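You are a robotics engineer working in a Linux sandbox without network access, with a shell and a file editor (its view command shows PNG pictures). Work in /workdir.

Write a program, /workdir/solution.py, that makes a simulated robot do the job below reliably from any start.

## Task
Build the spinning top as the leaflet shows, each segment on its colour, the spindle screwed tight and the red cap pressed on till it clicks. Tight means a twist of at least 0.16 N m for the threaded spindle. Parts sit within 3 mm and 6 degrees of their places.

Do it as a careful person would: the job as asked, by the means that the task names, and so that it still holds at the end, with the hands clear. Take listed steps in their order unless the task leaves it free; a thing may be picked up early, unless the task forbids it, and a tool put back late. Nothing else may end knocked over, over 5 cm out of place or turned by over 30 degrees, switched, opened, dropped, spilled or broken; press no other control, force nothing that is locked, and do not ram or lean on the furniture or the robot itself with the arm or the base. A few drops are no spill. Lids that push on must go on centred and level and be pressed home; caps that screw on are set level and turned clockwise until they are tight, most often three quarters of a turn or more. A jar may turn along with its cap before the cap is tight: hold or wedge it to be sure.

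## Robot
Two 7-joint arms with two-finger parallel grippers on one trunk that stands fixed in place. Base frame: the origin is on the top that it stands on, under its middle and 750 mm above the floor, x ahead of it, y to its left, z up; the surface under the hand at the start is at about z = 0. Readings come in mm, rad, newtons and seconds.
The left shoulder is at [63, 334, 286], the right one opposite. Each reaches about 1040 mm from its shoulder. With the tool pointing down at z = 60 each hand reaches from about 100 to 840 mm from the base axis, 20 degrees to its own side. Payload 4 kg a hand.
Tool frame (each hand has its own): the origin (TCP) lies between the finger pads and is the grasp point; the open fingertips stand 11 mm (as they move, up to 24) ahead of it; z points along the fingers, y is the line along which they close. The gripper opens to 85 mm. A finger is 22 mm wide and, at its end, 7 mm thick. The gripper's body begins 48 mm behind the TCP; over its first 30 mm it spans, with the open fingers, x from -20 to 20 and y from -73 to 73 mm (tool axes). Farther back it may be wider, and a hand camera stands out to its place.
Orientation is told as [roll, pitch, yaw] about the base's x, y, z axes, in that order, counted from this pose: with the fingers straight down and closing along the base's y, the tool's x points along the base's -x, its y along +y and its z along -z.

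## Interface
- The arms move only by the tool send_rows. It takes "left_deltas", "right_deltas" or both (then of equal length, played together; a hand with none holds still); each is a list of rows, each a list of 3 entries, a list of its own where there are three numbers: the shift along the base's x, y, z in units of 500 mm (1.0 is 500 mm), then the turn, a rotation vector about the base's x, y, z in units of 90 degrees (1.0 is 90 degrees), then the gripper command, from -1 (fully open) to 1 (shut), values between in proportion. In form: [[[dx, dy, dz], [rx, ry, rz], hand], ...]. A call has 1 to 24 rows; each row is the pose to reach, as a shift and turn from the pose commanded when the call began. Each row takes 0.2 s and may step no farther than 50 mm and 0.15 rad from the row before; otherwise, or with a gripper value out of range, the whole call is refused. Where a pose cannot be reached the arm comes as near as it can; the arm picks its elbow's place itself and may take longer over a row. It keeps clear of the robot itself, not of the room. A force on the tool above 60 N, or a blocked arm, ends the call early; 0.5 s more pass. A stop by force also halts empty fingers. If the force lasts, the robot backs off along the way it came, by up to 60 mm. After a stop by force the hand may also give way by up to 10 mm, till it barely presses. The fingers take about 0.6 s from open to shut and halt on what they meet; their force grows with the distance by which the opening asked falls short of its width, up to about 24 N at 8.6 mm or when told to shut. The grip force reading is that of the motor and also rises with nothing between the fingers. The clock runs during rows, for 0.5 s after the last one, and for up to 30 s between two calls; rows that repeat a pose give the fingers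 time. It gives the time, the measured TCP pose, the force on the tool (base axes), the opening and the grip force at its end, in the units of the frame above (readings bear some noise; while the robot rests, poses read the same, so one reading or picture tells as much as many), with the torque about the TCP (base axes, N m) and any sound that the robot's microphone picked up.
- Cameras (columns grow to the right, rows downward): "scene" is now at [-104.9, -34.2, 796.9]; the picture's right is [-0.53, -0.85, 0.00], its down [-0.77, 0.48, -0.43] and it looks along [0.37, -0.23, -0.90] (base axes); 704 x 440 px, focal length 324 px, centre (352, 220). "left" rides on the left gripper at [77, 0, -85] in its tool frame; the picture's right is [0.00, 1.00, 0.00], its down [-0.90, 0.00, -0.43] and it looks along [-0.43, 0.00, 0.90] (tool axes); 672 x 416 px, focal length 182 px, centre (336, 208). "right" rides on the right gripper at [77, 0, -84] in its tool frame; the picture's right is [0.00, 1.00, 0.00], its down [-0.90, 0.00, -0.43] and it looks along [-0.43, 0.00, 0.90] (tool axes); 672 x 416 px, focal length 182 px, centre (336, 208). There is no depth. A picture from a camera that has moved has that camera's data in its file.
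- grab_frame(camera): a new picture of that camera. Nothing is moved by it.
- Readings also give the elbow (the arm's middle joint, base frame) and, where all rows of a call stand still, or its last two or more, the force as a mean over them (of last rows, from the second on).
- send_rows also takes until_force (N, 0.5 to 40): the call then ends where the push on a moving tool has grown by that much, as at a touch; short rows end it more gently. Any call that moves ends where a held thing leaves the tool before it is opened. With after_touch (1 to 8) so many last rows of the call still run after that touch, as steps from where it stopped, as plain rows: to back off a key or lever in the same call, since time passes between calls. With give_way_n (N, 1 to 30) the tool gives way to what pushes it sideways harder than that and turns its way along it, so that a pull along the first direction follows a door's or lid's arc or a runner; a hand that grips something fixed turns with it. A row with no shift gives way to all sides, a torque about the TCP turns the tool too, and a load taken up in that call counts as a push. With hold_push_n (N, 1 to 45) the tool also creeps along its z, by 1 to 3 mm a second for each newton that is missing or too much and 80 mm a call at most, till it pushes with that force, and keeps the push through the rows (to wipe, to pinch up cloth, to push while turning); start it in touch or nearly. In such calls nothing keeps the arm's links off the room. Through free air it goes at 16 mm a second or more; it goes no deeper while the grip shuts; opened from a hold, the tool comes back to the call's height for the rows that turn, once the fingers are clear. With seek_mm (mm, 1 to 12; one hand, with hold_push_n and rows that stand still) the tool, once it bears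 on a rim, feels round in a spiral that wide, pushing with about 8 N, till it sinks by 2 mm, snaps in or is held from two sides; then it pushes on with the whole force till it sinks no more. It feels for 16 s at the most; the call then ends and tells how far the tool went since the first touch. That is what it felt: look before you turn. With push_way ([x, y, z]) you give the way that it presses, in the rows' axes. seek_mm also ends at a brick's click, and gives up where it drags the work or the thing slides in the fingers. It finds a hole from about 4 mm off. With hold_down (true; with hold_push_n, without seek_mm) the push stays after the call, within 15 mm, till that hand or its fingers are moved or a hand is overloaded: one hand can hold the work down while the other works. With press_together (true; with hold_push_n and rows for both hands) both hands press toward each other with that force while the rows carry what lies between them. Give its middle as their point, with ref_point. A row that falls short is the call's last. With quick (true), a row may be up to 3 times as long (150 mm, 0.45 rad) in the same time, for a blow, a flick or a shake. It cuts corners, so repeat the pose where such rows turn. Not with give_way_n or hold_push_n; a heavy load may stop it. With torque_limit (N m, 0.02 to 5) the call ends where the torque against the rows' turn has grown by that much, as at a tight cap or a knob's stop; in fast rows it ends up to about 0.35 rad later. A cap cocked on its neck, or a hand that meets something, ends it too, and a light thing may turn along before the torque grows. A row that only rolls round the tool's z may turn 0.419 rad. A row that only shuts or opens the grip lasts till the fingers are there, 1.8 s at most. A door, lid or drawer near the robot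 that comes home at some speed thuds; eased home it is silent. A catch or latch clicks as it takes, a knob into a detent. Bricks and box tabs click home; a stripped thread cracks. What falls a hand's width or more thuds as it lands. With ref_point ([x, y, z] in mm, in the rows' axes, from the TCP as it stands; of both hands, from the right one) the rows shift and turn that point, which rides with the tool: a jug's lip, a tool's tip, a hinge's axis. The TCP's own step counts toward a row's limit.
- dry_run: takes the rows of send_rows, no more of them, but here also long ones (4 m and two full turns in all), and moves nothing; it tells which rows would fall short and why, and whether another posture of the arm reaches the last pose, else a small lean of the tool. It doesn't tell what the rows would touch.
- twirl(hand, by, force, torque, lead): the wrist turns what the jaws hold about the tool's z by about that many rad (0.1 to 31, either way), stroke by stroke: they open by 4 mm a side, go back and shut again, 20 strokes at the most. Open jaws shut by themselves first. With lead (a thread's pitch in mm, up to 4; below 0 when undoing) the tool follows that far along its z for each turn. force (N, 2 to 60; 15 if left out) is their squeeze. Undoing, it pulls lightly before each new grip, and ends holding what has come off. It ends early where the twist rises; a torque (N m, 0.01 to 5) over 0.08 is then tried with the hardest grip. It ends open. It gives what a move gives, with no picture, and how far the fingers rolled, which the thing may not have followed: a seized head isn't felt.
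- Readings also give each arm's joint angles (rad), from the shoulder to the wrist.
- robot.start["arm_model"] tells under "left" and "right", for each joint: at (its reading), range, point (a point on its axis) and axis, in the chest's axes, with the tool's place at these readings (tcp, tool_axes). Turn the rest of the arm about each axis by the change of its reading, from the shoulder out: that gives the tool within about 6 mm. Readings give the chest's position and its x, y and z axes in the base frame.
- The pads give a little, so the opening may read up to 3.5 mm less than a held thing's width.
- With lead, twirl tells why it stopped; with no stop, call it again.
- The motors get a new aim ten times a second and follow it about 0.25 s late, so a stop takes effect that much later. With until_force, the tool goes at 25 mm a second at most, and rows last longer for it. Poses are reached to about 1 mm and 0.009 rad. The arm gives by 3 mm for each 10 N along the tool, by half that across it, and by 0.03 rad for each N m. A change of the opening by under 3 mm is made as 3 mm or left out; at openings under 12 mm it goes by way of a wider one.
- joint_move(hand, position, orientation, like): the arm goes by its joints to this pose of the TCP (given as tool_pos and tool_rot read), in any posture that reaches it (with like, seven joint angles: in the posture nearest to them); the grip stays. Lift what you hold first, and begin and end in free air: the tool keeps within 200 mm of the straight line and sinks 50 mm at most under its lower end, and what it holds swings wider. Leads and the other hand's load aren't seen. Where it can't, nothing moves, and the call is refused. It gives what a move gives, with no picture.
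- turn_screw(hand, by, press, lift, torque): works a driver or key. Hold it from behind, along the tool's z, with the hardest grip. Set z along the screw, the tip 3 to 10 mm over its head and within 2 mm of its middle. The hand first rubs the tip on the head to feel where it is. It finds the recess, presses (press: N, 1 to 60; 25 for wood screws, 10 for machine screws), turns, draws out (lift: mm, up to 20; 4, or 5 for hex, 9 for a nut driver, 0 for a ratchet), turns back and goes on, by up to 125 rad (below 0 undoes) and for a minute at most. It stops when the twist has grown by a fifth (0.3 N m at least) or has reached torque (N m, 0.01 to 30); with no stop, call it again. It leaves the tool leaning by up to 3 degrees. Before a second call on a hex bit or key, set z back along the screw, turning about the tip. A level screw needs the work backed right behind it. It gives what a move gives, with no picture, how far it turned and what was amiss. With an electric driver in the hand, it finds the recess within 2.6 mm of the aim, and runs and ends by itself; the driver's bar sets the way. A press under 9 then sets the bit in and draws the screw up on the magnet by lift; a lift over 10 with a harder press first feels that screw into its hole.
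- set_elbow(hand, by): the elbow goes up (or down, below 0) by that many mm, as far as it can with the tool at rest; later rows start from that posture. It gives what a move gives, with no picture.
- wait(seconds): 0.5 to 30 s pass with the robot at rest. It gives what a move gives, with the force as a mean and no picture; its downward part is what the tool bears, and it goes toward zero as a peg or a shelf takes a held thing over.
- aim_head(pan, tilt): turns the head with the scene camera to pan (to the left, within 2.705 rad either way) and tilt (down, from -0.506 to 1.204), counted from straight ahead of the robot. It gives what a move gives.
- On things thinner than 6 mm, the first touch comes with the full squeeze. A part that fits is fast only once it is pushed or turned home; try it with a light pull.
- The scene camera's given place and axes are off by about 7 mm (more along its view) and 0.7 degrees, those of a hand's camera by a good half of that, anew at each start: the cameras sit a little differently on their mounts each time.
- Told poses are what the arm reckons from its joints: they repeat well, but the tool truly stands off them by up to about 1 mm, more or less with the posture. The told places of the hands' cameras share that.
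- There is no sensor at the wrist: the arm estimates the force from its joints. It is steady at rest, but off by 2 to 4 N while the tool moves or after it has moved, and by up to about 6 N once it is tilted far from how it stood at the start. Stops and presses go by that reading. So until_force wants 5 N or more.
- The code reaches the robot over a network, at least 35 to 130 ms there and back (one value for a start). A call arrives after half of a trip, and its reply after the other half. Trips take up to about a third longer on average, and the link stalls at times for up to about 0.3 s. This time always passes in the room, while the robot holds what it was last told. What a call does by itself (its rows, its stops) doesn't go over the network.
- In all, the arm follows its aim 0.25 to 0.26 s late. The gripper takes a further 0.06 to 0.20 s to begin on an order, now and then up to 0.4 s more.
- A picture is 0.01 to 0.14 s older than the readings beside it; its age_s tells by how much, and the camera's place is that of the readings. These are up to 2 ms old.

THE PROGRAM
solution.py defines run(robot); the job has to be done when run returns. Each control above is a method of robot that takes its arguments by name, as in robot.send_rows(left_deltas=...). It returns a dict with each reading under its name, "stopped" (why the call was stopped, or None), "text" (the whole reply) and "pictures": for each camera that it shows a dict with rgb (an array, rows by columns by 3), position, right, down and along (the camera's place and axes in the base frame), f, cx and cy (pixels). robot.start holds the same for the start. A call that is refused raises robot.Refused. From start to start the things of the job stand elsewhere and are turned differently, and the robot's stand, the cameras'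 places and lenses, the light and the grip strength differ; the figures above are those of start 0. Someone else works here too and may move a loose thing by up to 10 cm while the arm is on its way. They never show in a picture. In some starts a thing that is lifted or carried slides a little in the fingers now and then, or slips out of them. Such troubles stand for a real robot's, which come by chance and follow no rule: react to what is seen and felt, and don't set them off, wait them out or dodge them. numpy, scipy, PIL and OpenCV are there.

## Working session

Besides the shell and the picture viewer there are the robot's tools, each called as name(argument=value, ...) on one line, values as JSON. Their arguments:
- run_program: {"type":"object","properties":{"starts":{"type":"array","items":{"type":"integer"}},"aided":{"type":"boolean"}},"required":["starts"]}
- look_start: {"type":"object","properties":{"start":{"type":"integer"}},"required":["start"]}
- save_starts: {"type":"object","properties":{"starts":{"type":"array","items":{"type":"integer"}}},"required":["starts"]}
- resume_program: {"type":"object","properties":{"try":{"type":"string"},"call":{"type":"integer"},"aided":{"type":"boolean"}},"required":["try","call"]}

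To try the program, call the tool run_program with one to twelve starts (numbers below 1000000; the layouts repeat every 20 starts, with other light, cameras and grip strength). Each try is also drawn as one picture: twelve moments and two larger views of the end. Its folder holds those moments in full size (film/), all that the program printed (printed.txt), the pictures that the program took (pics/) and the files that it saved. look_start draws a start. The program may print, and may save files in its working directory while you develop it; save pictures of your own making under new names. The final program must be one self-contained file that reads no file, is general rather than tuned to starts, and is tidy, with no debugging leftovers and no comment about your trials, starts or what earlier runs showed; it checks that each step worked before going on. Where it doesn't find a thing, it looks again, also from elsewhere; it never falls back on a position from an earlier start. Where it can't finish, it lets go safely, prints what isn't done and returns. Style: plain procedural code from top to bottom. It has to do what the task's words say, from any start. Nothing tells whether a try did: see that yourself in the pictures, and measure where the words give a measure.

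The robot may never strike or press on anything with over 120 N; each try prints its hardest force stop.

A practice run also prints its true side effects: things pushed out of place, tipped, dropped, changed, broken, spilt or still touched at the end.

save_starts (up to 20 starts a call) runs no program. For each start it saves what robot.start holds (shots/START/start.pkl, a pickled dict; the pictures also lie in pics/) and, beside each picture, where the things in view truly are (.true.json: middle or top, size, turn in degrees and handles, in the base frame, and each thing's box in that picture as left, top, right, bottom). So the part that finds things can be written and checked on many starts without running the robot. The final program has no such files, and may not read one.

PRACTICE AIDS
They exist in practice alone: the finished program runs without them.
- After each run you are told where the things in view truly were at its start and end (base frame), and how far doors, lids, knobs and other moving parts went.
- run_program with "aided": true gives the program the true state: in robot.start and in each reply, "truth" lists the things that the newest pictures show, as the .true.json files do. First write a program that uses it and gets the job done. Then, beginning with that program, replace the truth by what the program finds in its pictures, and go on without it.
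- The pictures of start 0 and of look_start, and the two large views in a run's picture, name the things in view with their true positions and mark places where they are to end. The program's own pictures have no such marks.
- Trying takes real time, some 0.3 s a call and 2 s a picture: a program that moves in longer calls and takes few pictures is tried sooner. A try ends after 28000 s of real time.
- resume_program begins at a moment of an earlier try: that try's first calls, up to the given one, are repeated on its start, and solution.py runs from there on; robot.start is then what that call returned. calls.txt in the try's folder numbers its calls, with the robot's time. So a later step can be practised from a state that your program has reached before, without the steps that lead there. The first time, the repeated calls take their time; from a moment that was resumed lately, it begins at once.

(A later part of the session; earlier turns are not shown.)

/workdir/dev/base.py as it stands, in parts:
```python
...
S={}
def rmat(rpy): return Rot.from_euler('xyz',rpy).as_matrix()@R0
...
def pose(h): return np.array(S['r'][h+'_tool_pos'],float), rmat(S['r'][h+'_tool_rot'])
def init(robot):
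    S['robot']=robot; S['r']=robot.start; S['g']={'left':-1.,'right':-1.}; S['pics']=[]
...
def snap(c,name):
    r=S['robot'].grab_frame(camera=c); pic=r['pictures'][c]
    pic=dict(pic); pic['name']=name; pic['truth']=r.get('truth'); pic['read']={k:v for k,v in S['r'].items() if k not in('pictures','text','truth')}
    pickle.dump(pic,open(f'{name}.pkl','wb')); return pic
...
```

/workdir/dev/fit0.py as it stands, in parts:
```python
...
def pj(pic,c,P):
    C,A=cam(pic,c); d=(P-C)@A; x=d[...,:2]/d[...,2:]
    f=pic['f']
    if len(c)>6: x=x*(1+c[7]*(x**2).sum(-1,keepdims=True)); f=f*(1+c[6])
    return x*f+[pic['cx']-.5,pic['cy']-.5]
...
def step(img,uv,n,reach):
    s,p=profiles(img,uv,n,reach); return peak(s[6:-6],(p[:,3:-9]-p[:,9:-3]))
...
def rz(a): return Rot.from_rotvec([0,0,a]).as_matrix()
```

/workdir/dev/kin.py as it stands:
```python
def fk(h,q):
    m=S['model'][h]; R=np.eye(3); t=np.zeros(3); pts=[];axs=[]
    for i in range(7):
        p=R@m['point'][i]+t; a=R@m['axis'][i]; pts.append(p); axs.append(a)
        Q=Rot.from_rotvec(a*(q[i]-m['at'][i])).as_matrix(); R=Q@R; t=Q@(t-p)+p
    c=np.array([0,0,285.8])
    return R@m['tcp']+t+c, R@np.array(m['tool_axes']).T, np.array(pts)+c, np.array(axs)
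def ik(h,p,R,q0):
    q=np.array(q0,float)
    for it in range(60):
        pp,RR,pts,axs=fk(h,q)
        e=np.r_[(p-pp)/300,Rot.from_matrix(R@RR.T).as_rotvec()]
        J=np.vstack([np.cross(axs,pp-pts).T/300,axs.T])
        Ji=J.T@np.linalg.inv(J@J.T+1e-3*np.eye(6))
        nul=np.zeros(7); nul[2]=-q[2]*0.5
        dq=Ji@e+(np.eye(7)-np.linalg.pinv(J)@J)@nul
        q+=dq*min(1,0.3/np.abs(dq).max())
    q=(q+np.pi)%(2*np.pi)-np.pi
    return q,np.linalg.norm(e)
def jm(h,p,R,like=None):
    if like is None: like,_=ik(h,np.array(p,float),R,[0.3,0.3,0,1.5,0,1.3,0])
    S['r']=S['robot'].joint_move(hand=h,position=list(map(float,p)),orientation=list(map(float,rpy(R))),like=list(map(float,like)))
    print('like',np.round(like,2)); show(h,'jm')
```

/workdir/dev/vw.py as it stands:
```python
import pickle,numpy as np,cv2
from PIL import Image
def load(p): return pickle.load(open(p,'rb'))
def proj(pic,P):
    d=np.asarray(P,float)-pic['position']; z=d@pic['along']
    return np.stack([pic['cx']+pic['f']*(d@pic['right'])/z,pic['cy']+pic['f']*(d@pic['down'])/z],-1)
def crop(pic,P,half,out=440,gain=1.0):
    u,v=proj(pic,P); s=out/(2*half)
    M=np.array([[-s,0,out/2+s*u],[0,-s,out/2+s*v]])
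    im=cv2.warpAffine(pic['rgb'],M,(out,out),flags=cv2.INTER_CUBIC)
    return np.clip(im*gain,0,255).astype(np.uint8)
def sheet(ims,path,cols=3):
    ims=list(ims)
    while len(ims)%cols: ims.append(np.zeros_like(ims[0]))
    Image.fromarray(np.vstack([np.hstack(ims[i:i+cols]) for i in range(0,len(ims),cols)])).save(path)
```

View /workdir/tmp/a.png

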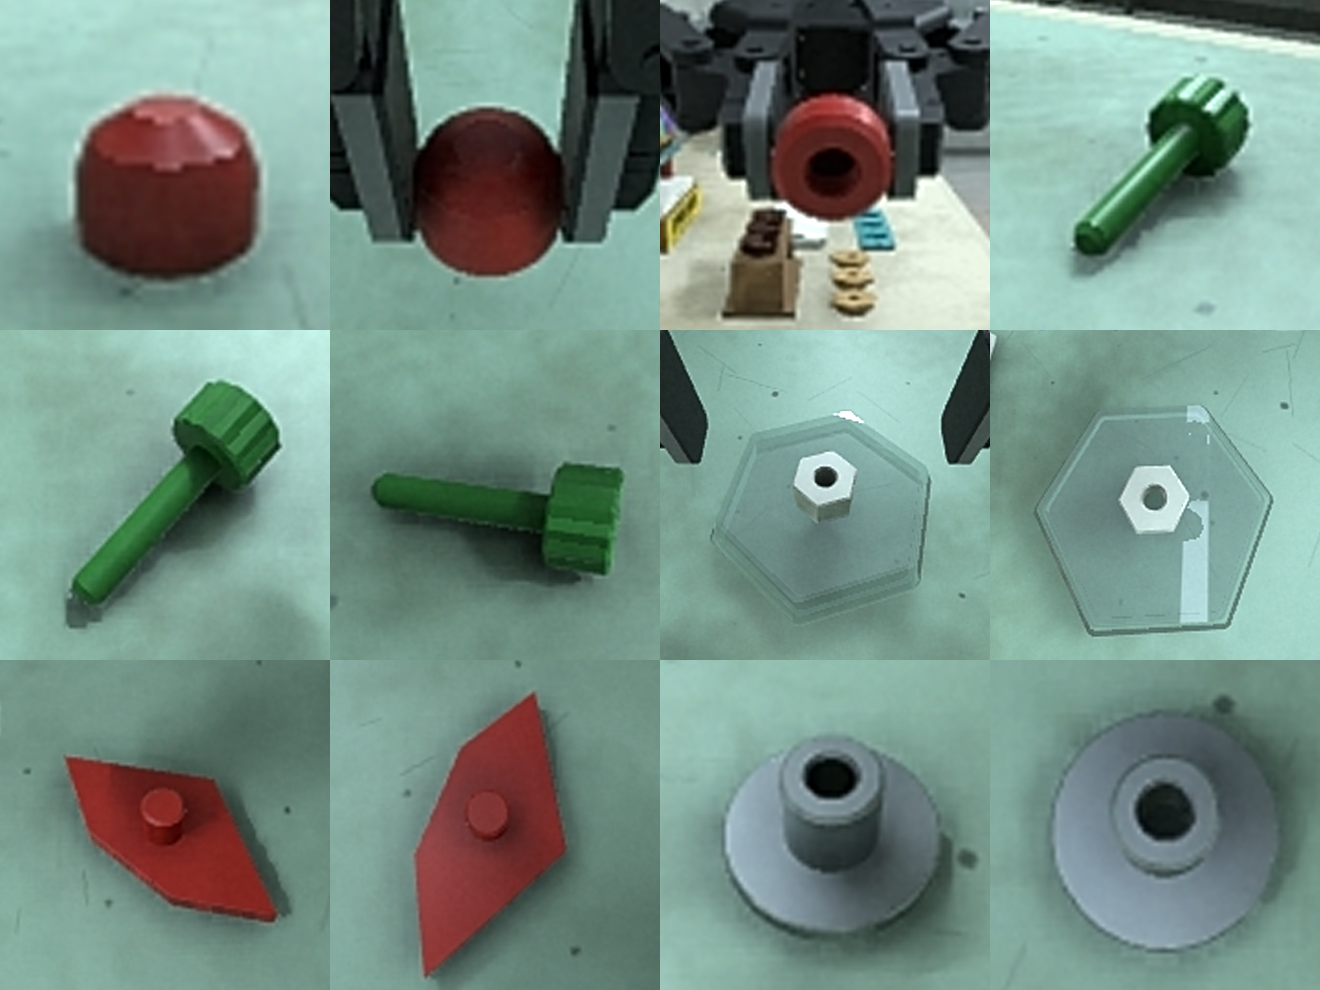

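```bash
cd /workdir && cat > dev/fitparts.py <<'EOF'
from fit0 import *
CAL={'right':np.r_[-1.818,.698,-.015,np.radians([-.218,-.073,.01])],'left':np.r_[1.566,-2.516,.901,np.radians([-.016,-.105,.333])]}
def ring(r,z,n=48,x=0):
    a=np.arange(n)*2*np.pi/n; return np.stack([x+r*np.cos(a),r*np.sin(a),0*a+z],1)
def lathe(*rz_,n=48,x=0): return np.vstack([ring(r,z,n,x) for r,z in rz_])
def outline(pic,c,comps,gap=2.0):
    uvs=[pj(pic,c,P) for P in comps]; hulls=[cv2.convexHull(u.astype(np.float32),returnPoints=False)[:,0] for u in uvs]
    out=[]
    for k,(u,hi) in enumerate(zip(uvs,hulls)):
        a=u[hi]; e=np.roll(a,-1,0)-a; L=np.linalg.norm(e,axis=1); cum=np.r_[0,np.cumsum(L)]
        s=np.arange(0,cum[-1],gap); i=np.searchsorted(cum,s,side='right')-1; t=(s-cum[i])/L[i]
        q=a[i]+t[:,None]*e[i]; n=np.stack([e[i,1],-e[i,0]],1)/L[i,None]
        ok=(L[i]<8)|((t*L[i]>2)&((1-t)*L[i]>2))
        for j,(u2,h2) in enumerate(zip(uvs,hulls)):
            if j!=k: ok&=np.array([cv2.pointPolygonTest(u2[h2].astype(np.float32),(float(x),float(y)),True)<-2 for x,y in q])
        out.append((hi[i][ok],np.roll(hi,-1)[i][ok],t[ok],q[ok],n[ok]))
    return out
def chroma(pic,c,comps):
    I=pic['rgb'].astype(np.float32); m=np.zeros(I.shape[:2],np.uint8)
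    for P in comps: cv2.fillConvexPoly(m,cv2.convexHull(np.round(pj(pic,c,P)).astype(np.int32)),1)
    a=np.median(I[m>0],0); b=np.median(I[(cv2.dilate(m,np.ones((21,21)))>0)&(m==0)],0); b/=np.linalg.norm(b)
    w=a-(a@b)*b; return I@(w/np.linalg.norm(w))
def run(names,h,make,x,center,half,lum=None,prior=None):
    pics=[load(n) for n in names]; c=CAL[h]; x=np.array(x,float); x0=x.copy()
    for reach in (4,3,2,1.5,1.5):
        obs=[]
        for pic in pics:
            comps=make(x); ch=chroma(pic,c,comps) if lum is None else lum(pic['rgb'].astype(np.float32)); o=[]
            for i,j,t,q,n in outline(pic,c,comps):
                if len(q)==0: o.append((i,j,t,q,n,np.zeros(0,bool))); continue
                d,w=step(ch,q,n,reach); o.append((i,j,t,q+d[:,None]*n,n,w>0.25*np.percentile(w,75)))
            obs.append(o)
        def res(x,split=False):
            comps=make(x); r=[]
            for pic,o in zip(pics,obs):
                r.append(np.concatenate([((pj(pic,c,P[i])*(1-t[:,None])+pj(pic,c,P[j])*t[:,None]-q)*n).sum(1)[ok] for P,(i,j,t,q,n,ok) in zip(comps,o)]))
            return r if split else np.r_[np.concatenate(r),(x-x0)*0.1]
        x=least_squares(res,x,loss='soft_l1',f_scale=0.3).x
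    print(names[0][-9:],x,np.array([np.median(np.abs(r)) for r in res(x,True)]))
    ims=[]
    for pic,o in list(zip(pics,obs))[:2]:
        s=330/2/half; u0=pj(pic,c,np.array(center,float))-half
        im=cv2.warpAffine(pic['rgb'],np.array([[s,0,-s*u0[0]],[0,s,-s*u0[1]]]),(330,330),flags=cv2.INTER_CUBIC)
        for i,j,t,q,n in outline(pic,c,make(x)):
            for u in (q-u0)*s: cv2.circle(im,(int(round(u[0])),int(round(u[1]))),1,(255,255,0),-1)
        ims.append(im)
    return ims
D='runs/005_start2/'; V=lambda n:[D+f'{n}{k}.pkl' for k in('0a','0b','1a','1b')]
ims=[]
ims+=run([D+'caps.pkl']+V('cap'),'right',lambda x:[lathe((x[3]-1,0),(x[3],1),(x[3],x[4]),(x[5],x[6]))+x[:3]],[365.5,-343,0,13,15,6,21],[366,-344,10],30)
def spi(x):
    R=rz(x[3])@Rot.from_rotvec([0,x[4],0]).as_matrix()
    return [P@R.T+x[:3] for P in (lathe((x[5],0),(x[5],x[6])),lathe((x[7],x[6]),(x[7],x[8]-2),(x[7]-2,x[8])))]
a=np.radians(-4)
ims+=run([D+'spis.pkl']+V('spi')+['runs/003_start2/spindle0.pkl'],'right',spi,[106-33*np.cos(a),-105-33*np.sin(a),15.5,a,np.radians(100),13,16,4.5,66],[106,-106,10],50)
def seg(x):
    o,tx,ty,cx_,cy_,th,kx,kr=x[4:]
    p=np.array([[o,0],[tx,ty],[cx_,cy_],[cx_,-cy_],[tx,-ty]])
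    return [P@rz(x[3]).T+x[:3] for P in (np.vstack([np.c_[p,np.zeros(5)],np.c_[p,np.zeros(5)+th]]),)]
ims+=run(V('seg')+['runs/003_start2/seg0.pkl'],'left',seg,[422,286,0,np.radians(49),19,-5,41,-19,17,5,0,6],[422,286,8],60)
ims+=run(V('bal')+['runs/003_start2/ballast0.pkl'],'left',lambda x:[P+x[:3] for P in(lathe((x[3],0),(x[3],x[4])),lathe((x[5],5),(x[5],x[6])))],[387,185,0,22,5,9,26],[387,185,13],40)
ims+=run([D+'sle0a.pkl',D+'sle0b.pkl','runs/003_start2/sleeve0.pkl'],'left',lambda x:[lathe((x[3],0),(x[3],x[4]))+x[:3]],[284,114,0,11,38],[284,114,19],30)
ims+=run(V('lid'),'right',lambda x:[lathe((x[4],x[5]),(x[4],x[6]),n=6)@rz(x[3]).T+[x[0],x[1],0]],[337.5,-145,0,np.radians(-53),14,22,36],[338,-146,30],35,lum=lambda I:I[...,0]-0.6*I[...,1])
sheet(ims,'tmp/a.png',4)
EOF
python3 dev/fitparts.py
```

```text
/caps.pkl [ 365.037 -342.647    1.753   12.491   12.844    8.318   17.838] [0.33  0.285 0.311 0.5   0.367]
/spis.pkl [  73.498 -105.175   16.199    0.02     1.746   13.066   14.82     4.678   65.752] [0.319 0.269 0.143 0.239 0.426 0.214]
seg0a.pkl [422.621 285.392   6.844   0.849  19.07   -4.799  41.211 -19.317  16.035   1.43    0.      6.   ] [0.202 0.282 0.226 0.468 0.458]
bal0a.pkl [387.034 184.509   5.566  21.625   0.858   7.579  22.612] [0.214 0.163 0.401 0.197 0.435]
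sle0a.pkl [284.08  113.824   2.441  10.732  35.313] [0.122 0.15  0.189]
lid0a.pkl [ 336.663 -145.072   -0.      -0.93    14.19    16.765   35.285] [0.304 0.208 0.177 0.19 ]
```

View /workdir/tmp/a.png

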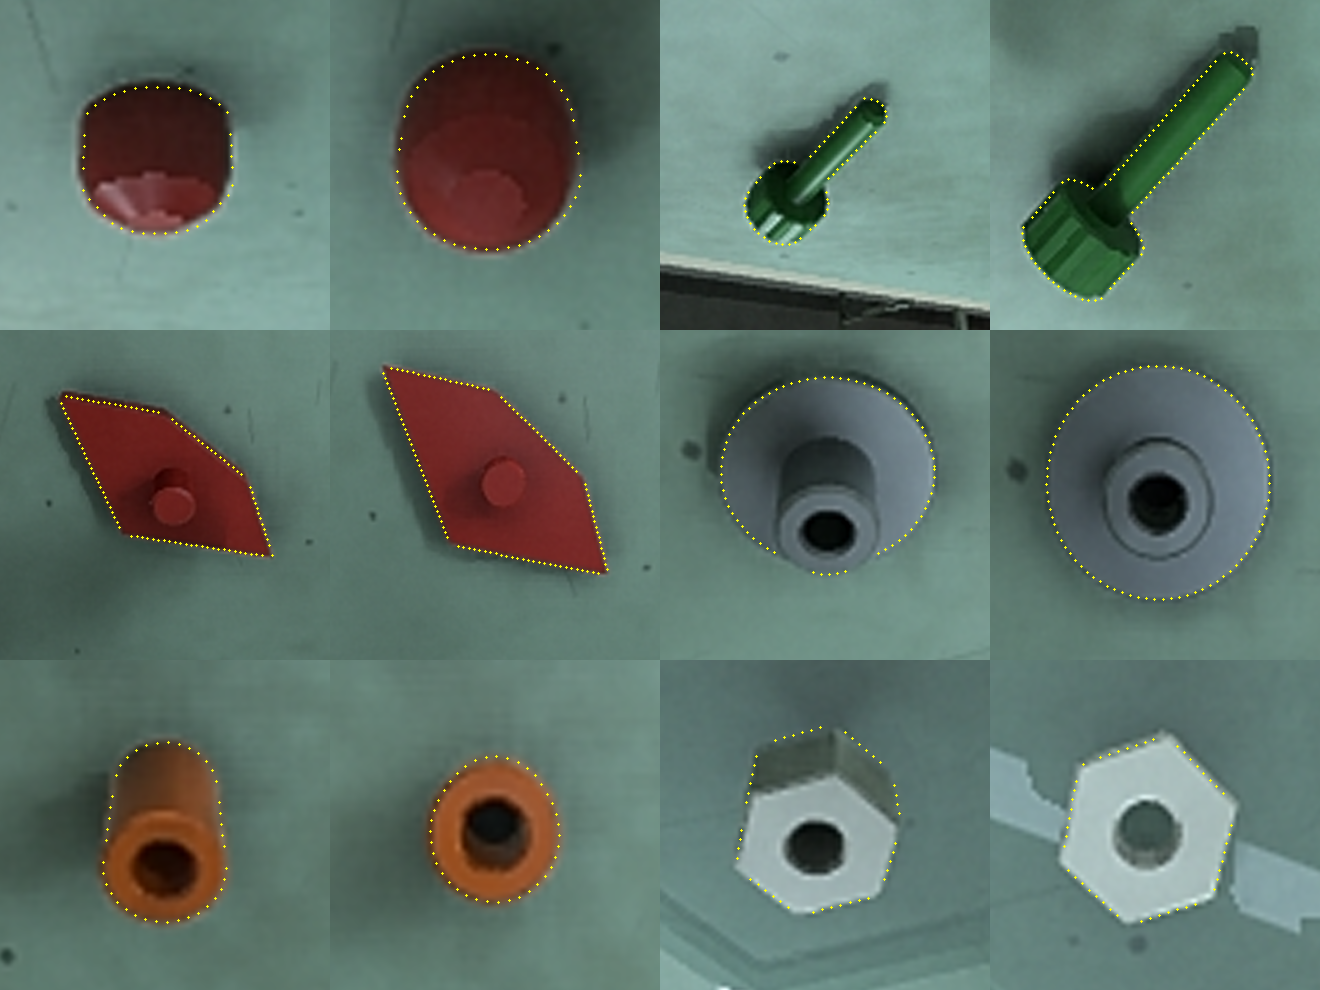

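```bash
cd /workdir
cat > dev/ex4.py <<'EOF'
def run(robot):
    init(robot); S['model']=robot.start['arm_model']; h='right'
    np.set_printoptions(precision=2,suppress=True,linewidth=200)
    jm(h,[293,-100,250],rmat([0,0,-1.57]))
    cmd=np.array([293,-100,250.]); Rc=rmat([0,0,-1.57])
    def rel(d,n=1,**kw):
        nonlocal cmd
        d=np.array(d,float)
        S['r']=robot.send_rows(right_deltas=[[list(d*(i+1)/n/500),[0,0,0],-1] for i in range(n)],**kw); cmd=cmd+d
        p,R=pose(h); print(d,'err',p-cmd,Rot.from_matrix(R@Rc.T).as_rotvec()*1000,np.round(np.array(S['r']['right_joint angles'])*1000).astype(int),S['r']['right_force'])
    for k in range(2): rel([0,0,0])
    for k in range(8): rel([0.3,0,0])
    for k in range(8): rel([-0.3,0,0])
    for k in range(6): rel([0,0.3,0])
    for k in range(8): rel([0,0,-3])
    rel([0,0,24],3)
    for k in range(4): rel([0,0,-6],4)
    rel([0,0,24],3)
    for k in range(4): rel([0,0,-6],1,until_force=8)
    rel([0,0,0]); S['r']=robot.wait(seconds=2); rel([0,0,0])
EOF
cat dev/base.py dev/kin.py dev/ex4.py > solution.py
```

```text
(no output)
```

run_program(starts=[2])

```text
start 2: the program ran to its end; ended at 47 s after 46 calls; force stops 0; side effects: none; picture: runs/006_start2/film.png
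truly, at the start (base frame, mm): ballast weight middle [387.0, 185.0, 13.0], turned -157.0 degrees; colour segment middle [422.0, 286.0, 10.0], turned 49.0 degrees; colour segment middle [185.0, 346.0, 10.0], turned -138.0 degrees; colour segment middle [62.0, 122.0, 10.0], turned -140.0 degrees; dome lid middle [338.0, -146.0, 18.0], turned -53.0 degrees; grip sleeve middle [284.0, 114.0, 19.0], turned 17.0 degrees; threaded spindle middle [106.0, -106.0, 10.0], turned 26.0 degrees; end cap middle [366.0, -344.0, 11.0], turned 107.0 degrees; spinning top body middle [293.0, 10.0, 62.0], turned -90.0 degrees; leaflet middle [537.0, -25.0, 133.0], turned -90.0 degrees
truly, at the end (base frame, mm): ballast weight middle [387.0, 185.0, 13.0], turned -157.0 degrees; colour segment middle [422.0, 286.0, 10.0], turned 49.0 degrees; colour segment middle [185.0, 346.0, 10.0], turned -138.0 degrees; colour segment middle [62.0, 122.0, 10.0], turned -140.0 degrees; dome lid middle [338.0, -146.0, 18.0], turned -53.0 degrees; grip sleeve middle [284.0, 114.0, 19.0], turned 17.0 degrees; threaded spindle middle [106.0, -106.0, 10.0], turned 26.0 degrees; end cap middle [366.0, -344.0, 11.0], turned 107.0 degrees; spinning top body middle [293.0, 10.0, 62.0], turned -90.0 degrees; leaflet middle [537.0, -25.0, 133.0], turned -90.0 degrees
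] err [ 0.4 -0.5  0. ] [ 2.01 -4.    3.  ] [ 703  117  -82 1932   12 1089  784] [0.6, -2.0, -0.7]
[0.  0.3 0. ] err [0.5 0.4 0. ] [ 2.01 -4.    3.  ] [ 705  119  -84 1930   14 1089  780] [0.4, -2.0, -0.8]
[0.  0.3 0. ] err [ 0.5  0.  -0.1] [ 2.01 -4.    3.  ] [ 705  119  -84 1930   14 1089  782] [0.4, -2.0, -0.9]
[ 0.  0. -3.] err [ 0.  -0.2 -0.1] [ 2.01 -3.99  4.  ] [ 705  120  -84 1937   14 1080  780] [0.0, -2.6, 0.1]
[ 0.  0. -3.] err [-0.1  0.1  0.3] [ 2.01 -4.    3.  ] [ 705  124  -86 1944   14 1070  778] [-0.2, -3.4, 0.4]
[ 0.  0. -3.] err [-0.2 -0.1  0.2] [ 2.01 -4.    3.  ] [ 705  127  -86 1950   14 1059  778] [-0.5, -2.8, 1.4]
[ 0.  0. -3.] err [-0.2  0.   0.4] [ 2.01 -4.    3.  ] [ 705  131  -86 1957   16 1051  777] [-0.3, -2.4, 1.0]
[ 0.  0. -3.] err [-0.4  0.  -0.4] [ 2.01 -4.    3.  ] [ 705  136  -86 1963   16 1037  777] [-0.3, -2.3, 0.4]
[ 0.  0. -3.] err [ 0.1  0.4 -0.1] [ 2.01 -4.    3.  ] [ 705  140  -86 1969   16 1030  777] [-0.6, -2.4, 0.6]
[ 0.  0. -3.] err [-0.1  0.4  0.2] [ 2.01 -4.    3.  ] [ 705  145  -87 1974   17 1019  775] [-0.5, -2.3, 0.3]
[ 0.  0. -3.] err [ 0.   0.2 -0.3] [ 2.01 -4.    3.  ] [ 705  150  -87 1983   17 1007  775] [-0.6, -2.6, 1.0]
[ 0.  0. 24.] err [-0.1  0.1  0.1] [ 2.01 -6.    2.99] [ 700  117  -89 1932   14 1089  778] [-0.3, -1.0, -2.3]
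[ 0.  0. -6.] err [ 0.   0.1 -0.1] [ 2.01 -4.    3.  ] [ 700  124  -91 1944   16 1070  778] [-0.4, -1.6, 0.9]
[ 0.  0. -6.] err [0.1 0.2 0.1] [ 2.01 -4.    3.  ] [ 700  133  -91 1955   16 1051  777] [-0.2, -1.8, 1.4]
[ 0.  0. -6.] err [-0.1  0.4 -0.6] [ 2.01 -4.    3.  ] [ 700  141  -93 1969   17 1028  775] [-0.1, -1.8, 1.0]
[ 0.  0. -6.] err [0.  0.4 0.1] [ 2.01 -4.    3.  ] [ 700  148  -93 1981   19 1009  773] [-0.3, -1.3, 1.2]
[ 0.  0. 24.] err [-0.2 -0.2 -0.4] [ 2.01 -6.    2.99] [ 696  117  -94 1932   14 1087  778] [-0.2, -1.2, -1.4]
[ 0.  0. -6.] err [-0.1  0.2 -0.6] [ 0.01 -4.    3.  ] [ 696  126  -96 1944   16 1070  777] [0.1, -0.1, -0.1]
[ 0.  0. -6.] err [0.  0.1 0.2] [ 0.01 -4.    3.  ] [ 695  133  -96 1955   17 1051  775] [0.4, -0.5, 0.0]
[ 0.  0. -6.] err [-0.3 -0.1 -0.2] [ 2.01 -4.    3.  ] [ 695  141  -98 1969   17 1028  775] [-0.1, -0.1, 0.2]
[ 0.  0. -6.] err [-0.1  0.1 -0.3] [ 2.01 -4.    3.  ] [ 695  150  -98 1981   19 1009  773] [0.5, -0.4, -0.2]
[0. 0. 0.] err [-0.1  0.  -0.1] [ 2.01 -4.    3.  ] [ 695  148  -98 1981   19 1009  773] [0.5, -0.5, -0.2]
[0. 0. 0.] err [-0.2  0.  -0.1] [ 2.01 -4.    3.  ] [ 695  148  -98 1981   19 1009  773] [0.6, -0.4, -0.2]
```

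```bash
cd /workdir && cat runs/006_start2/printed.txt | head -30
```

```text
like [ 0.77  0.11 -0.    1.93  0.    1.09  0.8 ]
jm right t 5.4 [293.4, -100.4, 249.9] [0.004, 0.002, -1.567] F [1.2, -1.5, -0.3] T [0.29, 0.18, -0.16] w 85.1 0.2 q [0.703, 0.113, -0.08, 1.934, 0.012, 1.089, 0.785] stop None
[0. 0. 0.] err [ 0.5 -0.3 -0.1] [ 2.01 -4.    3.  ] [ 703  115  -80 1934   12 1089  785] [1.1, -1.6, -0.3]
[0. 0. 0.] err [ 0.5 -0.3 -0.1] [ 2.01 -4.    3.  ] [ 703  115  -80 1934   12 1089  785] [1.2, -1.5, -0.3]
[0.3 0.  0. ] err [ 0.2 -0.3 -0.1] [ 2.01 -4.    3.  ] [ 703  115  -80 1934   12 1089  785] [1.2, -1.5, -0.2]
[0.3 0.  0. ] err [-0.1 -0.3 -0.1] [ 2.01 -4.    3.  ] [ 703  115  -80 1934   12 1089  785] [1.1, -1.4, -0.3]
[0.3 0.  0. ] err [-0.5 -0.3 -0.1] [ 2.01 -4.    3.  ] [ 703  115  -80 1934   12 1089  785] [1.2, -1.4, -0.3]
[0.3 0.  0. ] err [ 0.3 -0.1  0.2] [ 2.01 -4.    3.  ] [ 702  117  -80 1932   12 1091  789] [0.7, -1.9, -0.7]
[0.3 0.  0. ] err [-0.1 -0.1  0.2] [ 2.01 -4.    3.  ] [ 702  117  -80 1932   12 1091  789] [0.8, -1.8, -0.7]
[0.3 0.  0. ] err [-0.4 -0.1  0.2] [ 2.01 -4.    3.  ] [ 702  117  -80 1932   12 1091  789] [0.8, -1.9, -0.7]
[0.3 0.  0. ] err [ 0.3 -0.1  0.1] [ 2.01 -4.    3.  ] [ 700  119  -79 1930   12 1091  791] [0.2, -1.9, -1.0]
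[0.3 0.  0. ] err [-0.1 -0.1  0. ] [ 2.01 -4.    3.  ] [ 700  119  -79 1930   12 1091  791] [0.2, -1.9, -1.0]
[-0.3  0.   0. ] err [ 0.2 -0.1  0.1] [ 2.01 -4.    3.  ] [ 700  117  -79 1930   12 1091  791] [0.2, -1.8, -1.1]
[-0.3  0.   0. ] err [-0.5 -0.3  0. ] [ 2.01 -4.    3.  ] [ 702  117  -80 1932   12 1089  789] [0.6, -1.9, -0.7]
[-0.3  0.   0. ] err [-0.1 -0.3  0.1] [ 2.01 -4.    3.  ] [ 702  117  -80 1932   12 1089  789] [0.6, -2.0, -0.8]
[-0.3  0.   0. ] err [ 0.2 -0.3  0. ] [ 2.01 -4.    3.  ] [ 702  117  -80 1932   12 1089  789] [0.7, -1.9, -0.8]
[-0.3  0.   0. ] err [ 0.5 -0.3  0. ] [ 2.01 -4.    3.  ] [ 702  117  -80 1932   12 1089  789] [0.7, -2.0, -0.8]
[-0.3  0.   0. ] err [-0.4 -0.3  0.1] [ 2.01 -4.    3.  ] [ 702  115  -82 1934   12 1089  785] [0.9, -1.9, -0.8]
[-0.3  0.   0. ] err [ 0.  -0.3  0.1] [ 2.01 -4.    3.  ] [ 702  115  -82 1934   12 1089  785] [0.9, -1.9, -0.7]
[-0.3  0.   0. ] err [ 0.3 -0.3  0.1] [ 2.01 -4.    3.  ] [ 702  115  -82 1934   12 1089  785] [1.0, -1.9, -0.7]
[0.  0.3 0. ] err [ 0.3 -0.6  0.1] [ 2.01 -4.    3.  ] [ 702  115  -82 1934   12 1089  785] [0.9, -1.9, -0.8]
[0.  0.3 0. ] err [0.4 0.2 0. ] [ 2.01 -4.    3.  ] [ 703  117  -82 1932   12 1089  784] [0.6, -2.1, -0.6]
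[0.  0.3 0. ] err [ 0.4 -0.2 -0.1] [ 2.01 -4.    3.  ] [ 703  117  -82 1932   12 1089  784] [0.6, -2.1, -0.6]
[0.  0.3 0. ] err [ 0.4 -0.5  0. ] [ 2.01 -4.    3.  ] [ 703  117  -82 1932   12 1089  784] [0.6, -2.0, -0.7]
[0.  0.3 0. ] err [0.5 0.4 0. ] [ 2.01 -4.    3.  ] [ 705  119  -84 1930   14 1089  780] [0.4, -2.0, -0.8]
[0.  0.3 0. ] err [ 0.5  0.  -0.1] [ 2.01 -4.    3.  ] [ 705  119  -84 1930   14 1089  782] [0.4, -2.0, -0.9]
[ 0.  0. -3.] err [ 0.  -0.2 -0.1] [ 2.01 -3.99  4.  ] [ 705  120  -84 1937   14 1080  780] [0.0, -2.6, 0.1]
[ 0.  0. -3.] err [-0.1  0.1  0.3] [ 2.01 -4.    3.  ] [ 705  124  -86 1944   14 1070  778] [-0.2, -3.4, 0.4]
[ 0.  0. -3.] err [-0.2 -0.1  0.2] [ 2.01 -4.    3.  ] [ 705  127  -86 1950   14 1059  778] [-0.5, -2.8, 1.4]
[ 0.  0. -3.] err [-0.2  0.   0.4] [ 2.01 -4.    3.  ] [ 705  131  -86 1957   16 1051  777] [-0.3, -2.4, 1.0]
```

```bash
cd /workdir
cat > dev/ortho.py <<'EOF'
from fit0 import *
def ortho(pic,z=0,s=4):
    X,Y=np.meshgrid(np.arange(800,-200,-s),np.arange(850,-850,-s),indexing='ij')
    uv=pj(pic,np.zeros(6),np.stack([X,Y,0*X+z],-1).astype(float)).astype(np.float32)
    return cv2.remap(pic['rgb'],uv[...,0],uv[...,1],cv2.INTER_LINEAR)
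if __name__=='__main__':
    ims=[]
    for s in [0,1,3,5,6,8,10,12,13,15,17,19]:
        im=ortho(load(f'shots/{s}/start.pkl')['pictures']['scene']); im=np.clip(im*(120/np.median(im[im.sum(-1)>0])),0,255).astype(np.uint8)
        for y in (700,-700): im[::3,(850-y)//4]=255
        for x in (700,-100): im[(800-x)//4,::3]=255
        cv2.putText(im,str(s),(5,20),0,0.7,(255,255,0)); ims.append(im)
    sheet(ims,'tmp/a.png',3)
EOF
python3 dev/ortho.py
```

```text
(no output)
```

View /workdir/tmp/a.png

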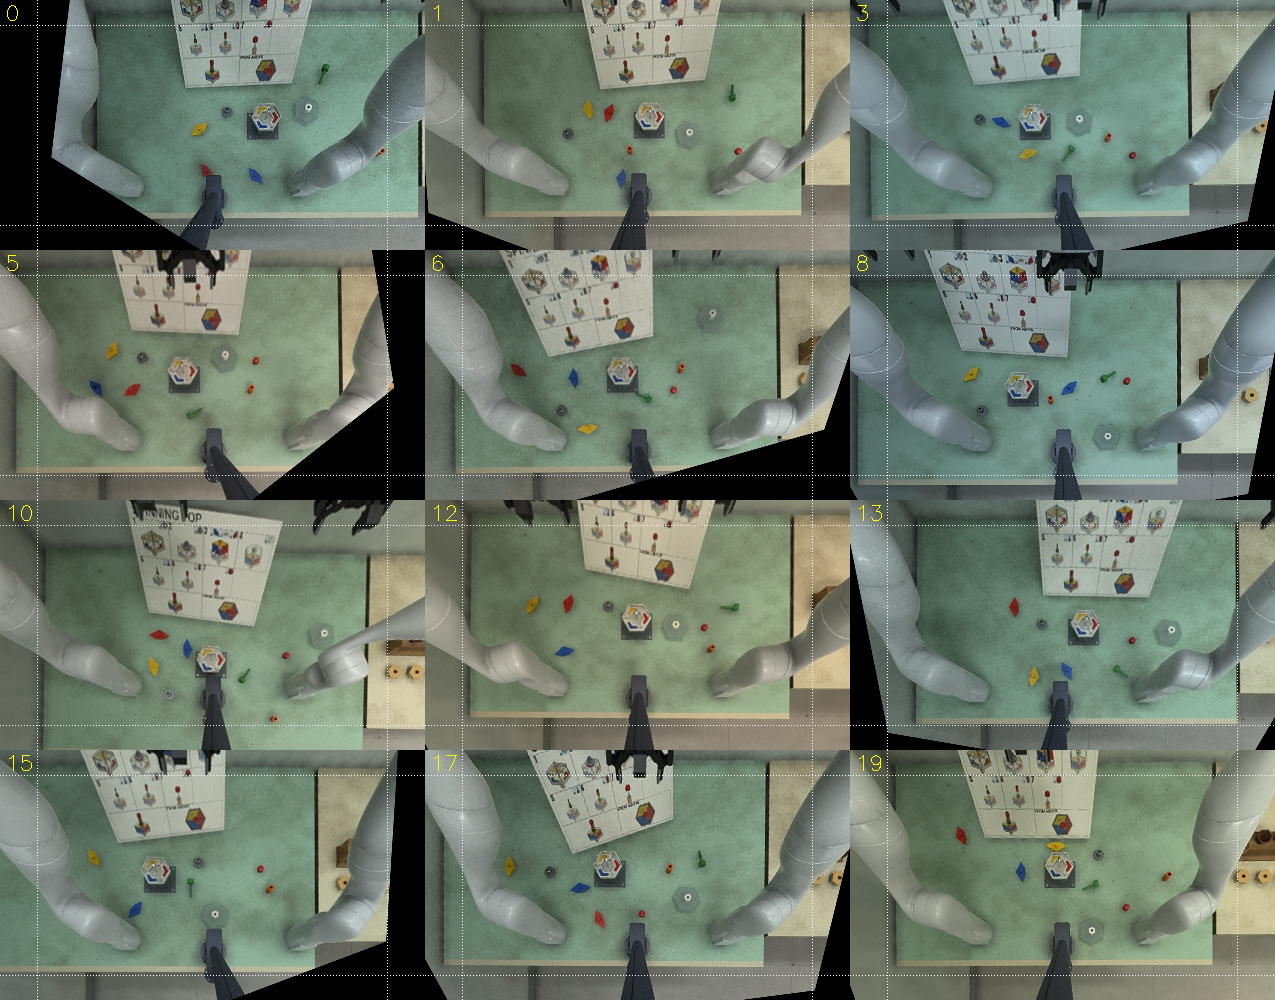

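```bash
cd /workdir
cat > dev/colstat.py <<'EOF'
from fit0 import *
import json
def matcol(I):
    s=I[::4,::4].reshape(-1,3); a=np.log(s[:,0]/s[:,1]); b=np.log(s[:,2]/s[:,1])
    k=(a<-0.12)&(b<-0.02)&(s[:,1]>45)
    return np.median(s[k],0),k.mean()
im=np.zeros((800,1000,3),np.uint8)+30
def dot(a,b,c): cv2.circle(im,(int(400+a*280),int(330-b*280)),1,c,-1)
for g in np.arange(-1.5,2.1,.5): cv2.line(im,(int(400+g*280),0),(int(400+g*280),800),(70,70,70)); cv2.line(im,(0,int(330-g*280)),(1000,int(330-g*280)),(70,70,70))
Ls={}
for s in range(20):
    d=load(f'shots/{s}/start.pkl'); line=[]
    for c in ['scene','left','right']:
        pic=d['pictures'][c]; I=cv2.GaussianBlur(pic['rgb'].astype(np.float32),(0,0),0.7)+6; m,fr=matcol(I); line.append(f'{m.round()} {fr:.2f}')
        rel=np.log(I/m); a=rel[...,0]-rel[...,1]; b=rel[...,2]-rel[...,1]
        for t in json.load(open(f'shots/{s}/pics/000_{c}.true.json'))['things']:
            if 'box' not in t or t['name'] in('leaflet','spinning top body') or 'waf' in t['name'] or 'wood' in t['name']: continue
            l,tp,r,bt=t['box']; A=a[tp:bt,l:r].ravel(); B=b[tp:bt,l:r].ravel(); Lu=rel[tp:bt,l:r].mean(-1).ravel()
            if len(A)<20: continue
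            n=t['name']; o=np.argsort(-(Lu if n=='dome lid' else np.hypot(A,B)))[:max(3,int(len(A)*{'dome lid':.03,'threaded spindle':.2}.get(n,.35)))]
            col={'dome lid':(255,255,255),'ballast weight':(140,140,200),'threaded spindle':(0,255,0),'end cap':(255,0,120),'grip sleeve':(255,140,0),'colour segment':(0,200,255)}[n]
            for k in np.random.choice(o,12): dot(A[k],B[k],col)
            Ls.setdefault(n,[]).append(np.median(Lu[o]))
            for k in range(2):
                y=np.clip(tp-4+k*(bt-tp+8),0,a.shape[0]-1); x=np.clip(l-4,0,a.shape[1]-1); dot(a[y,x],b[y,x],(0,130,100))
    if s<8: print(s,line)
for n,v in Ls.items(): print(n,np.percentile(v,[0,10,50,90,100]))
Image.fromarray(im).save('tmp/a.png')
EOF
python3 dev/colstat.py
```

```text
0 ['[70. 87. 79.] 0.38', '[101. 121. 106.] 0.39', '[ 97. 119. 108.] 0.37']
1 ['[84. 98. 82.] 0.22', '[103. 126. 110.] 0.52', '[ 93. 114. 101.] 0.41']
2 ['[ 90. 112. 101.] 0.37', '[ 97. 116. 110.] 0.64', '[105. 137. 125.] 0.58']
3 ['[ 84. 106.  98.] 0.49', '[78. 96. 85.] 0.40', '[ 98. 120. 104.] 0.47']
4 ['[ 87. 100.  78.] 0.20', '[ 97. 116.  96.] 0.34', '[ 95. 110.  89.] 0.38']
5 ['[ 96. 109.  91.] 0.06', '[110. 125. 101.] 0.18', '[108. 123.  99.] 0.15']
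6 ['[ 89. 105.  90.] 0.23', '[ 93. 111.  95.] 0.30', '[108. 128. 113.] 0.36']
7 ['[ 98. 113.  96.] 0.26', '[ 98. 119. 103.] 0.40', '[ 98. 122. 105.] 0.52']
ballast weight [-0.628 -0.549 -0.308  0.262  0.479]
colour segment [-1.087 -0.797 -0.511 -0.197  0.192]
dome lid [0.169 0.351 0.462 0.572 0.703]
grip sleeve [-0.978 -0.808 -0.658 -0.382 -0.251]
threaded spindle [-1.207 -0.871 -0.676 -0.426 -0.238]
end cap [-0.88  -0.738 -0.623 -0.481 -0.303]
```

View /workdir/tmp/a.png

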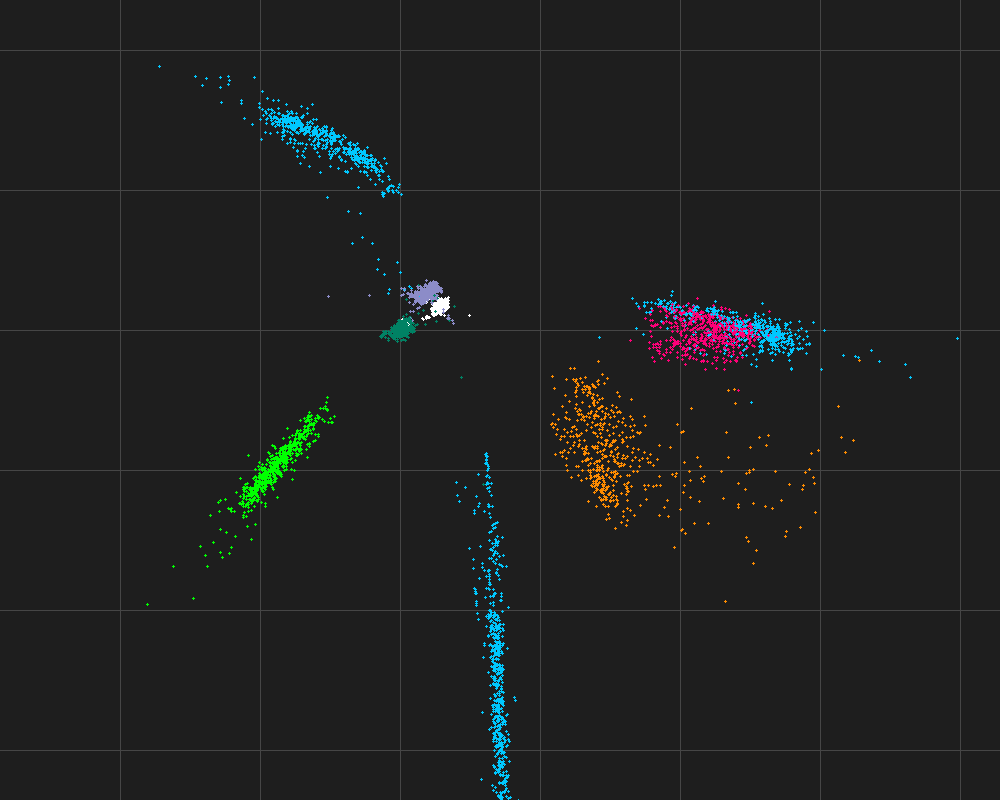

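```bash
cd /workdir && cat > dev/meas.py <<'EOF'
from fit0 import *
CAL={'right':np.r_[-1.818,.698,-.015,np.radians([-.218,-.073,.01])],'left':np.r_[1.566,-2.516,.901,np.radians([-.016,-.105,.333])]}
def plane(pic,c,O,U,V,half,n=440,grid=5):
    g=(np.arange(n)-n/2)*2*half/n; P=np.array(O,float)+g[None,:,None]*np.array(U)-g[:,None,None]*np.array(V)
    uv=pj(pic,c,P).astype(np.float32); im=np.clip(cv2.remap(pic['rgb'],uv[...,0],uv[...,1],cv2.INTER_CUBIC)*1.4,0,255).astype(np.uint8)
    for k in np.arange(-(half//grid)*grid,half,grid):
        i=int(round(n/2+k*n/2/half)); st=2 if k==0 else 6
        if 0<=i<n: im[i,::st]=(255,255,0); im[::st,i]=(255,255,0)
    return im
if __name__=='__main__':
    a=0.849; U=rz(a)[:,0]; V=rz(a)[:,1]; ims=[]
    for n in('seg0a','seg1a'): ims.append(plane(load(f'runs/005_start2/{n}.pkl'),CAL['left'],[422.6,285.4,20.3],U,V,15))
    ims.append(plane(load('runs/003_start2/body3.pkl'),CAL['right'],[292.2,11.1,90],[0.985,-0.17,0],[0,0,1],35))
    ims.append(plane(load('runs/003_start2/sleeve0.pkl'),CAL['left'],[293.4,9.8,70],[0.866,-0.5,0],[0,0,1],60,grid=10))
    ims.append(plane(load('runs/004_start2/left_m0.pkl'),CAL['left'],[0,0,100],[1,0,0],[0,0,1],150,grid=50))
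    ims.append(plane(load('runs/004_start2/right_m0.pkl'),CAL['right'],[0,0,100],[1,0,0],[0,0,1],150,grid=50))
    sheet(ims,'tmp/a.png',3)
EOF
python3 dev/meas.py
```

```text
(no output)
```

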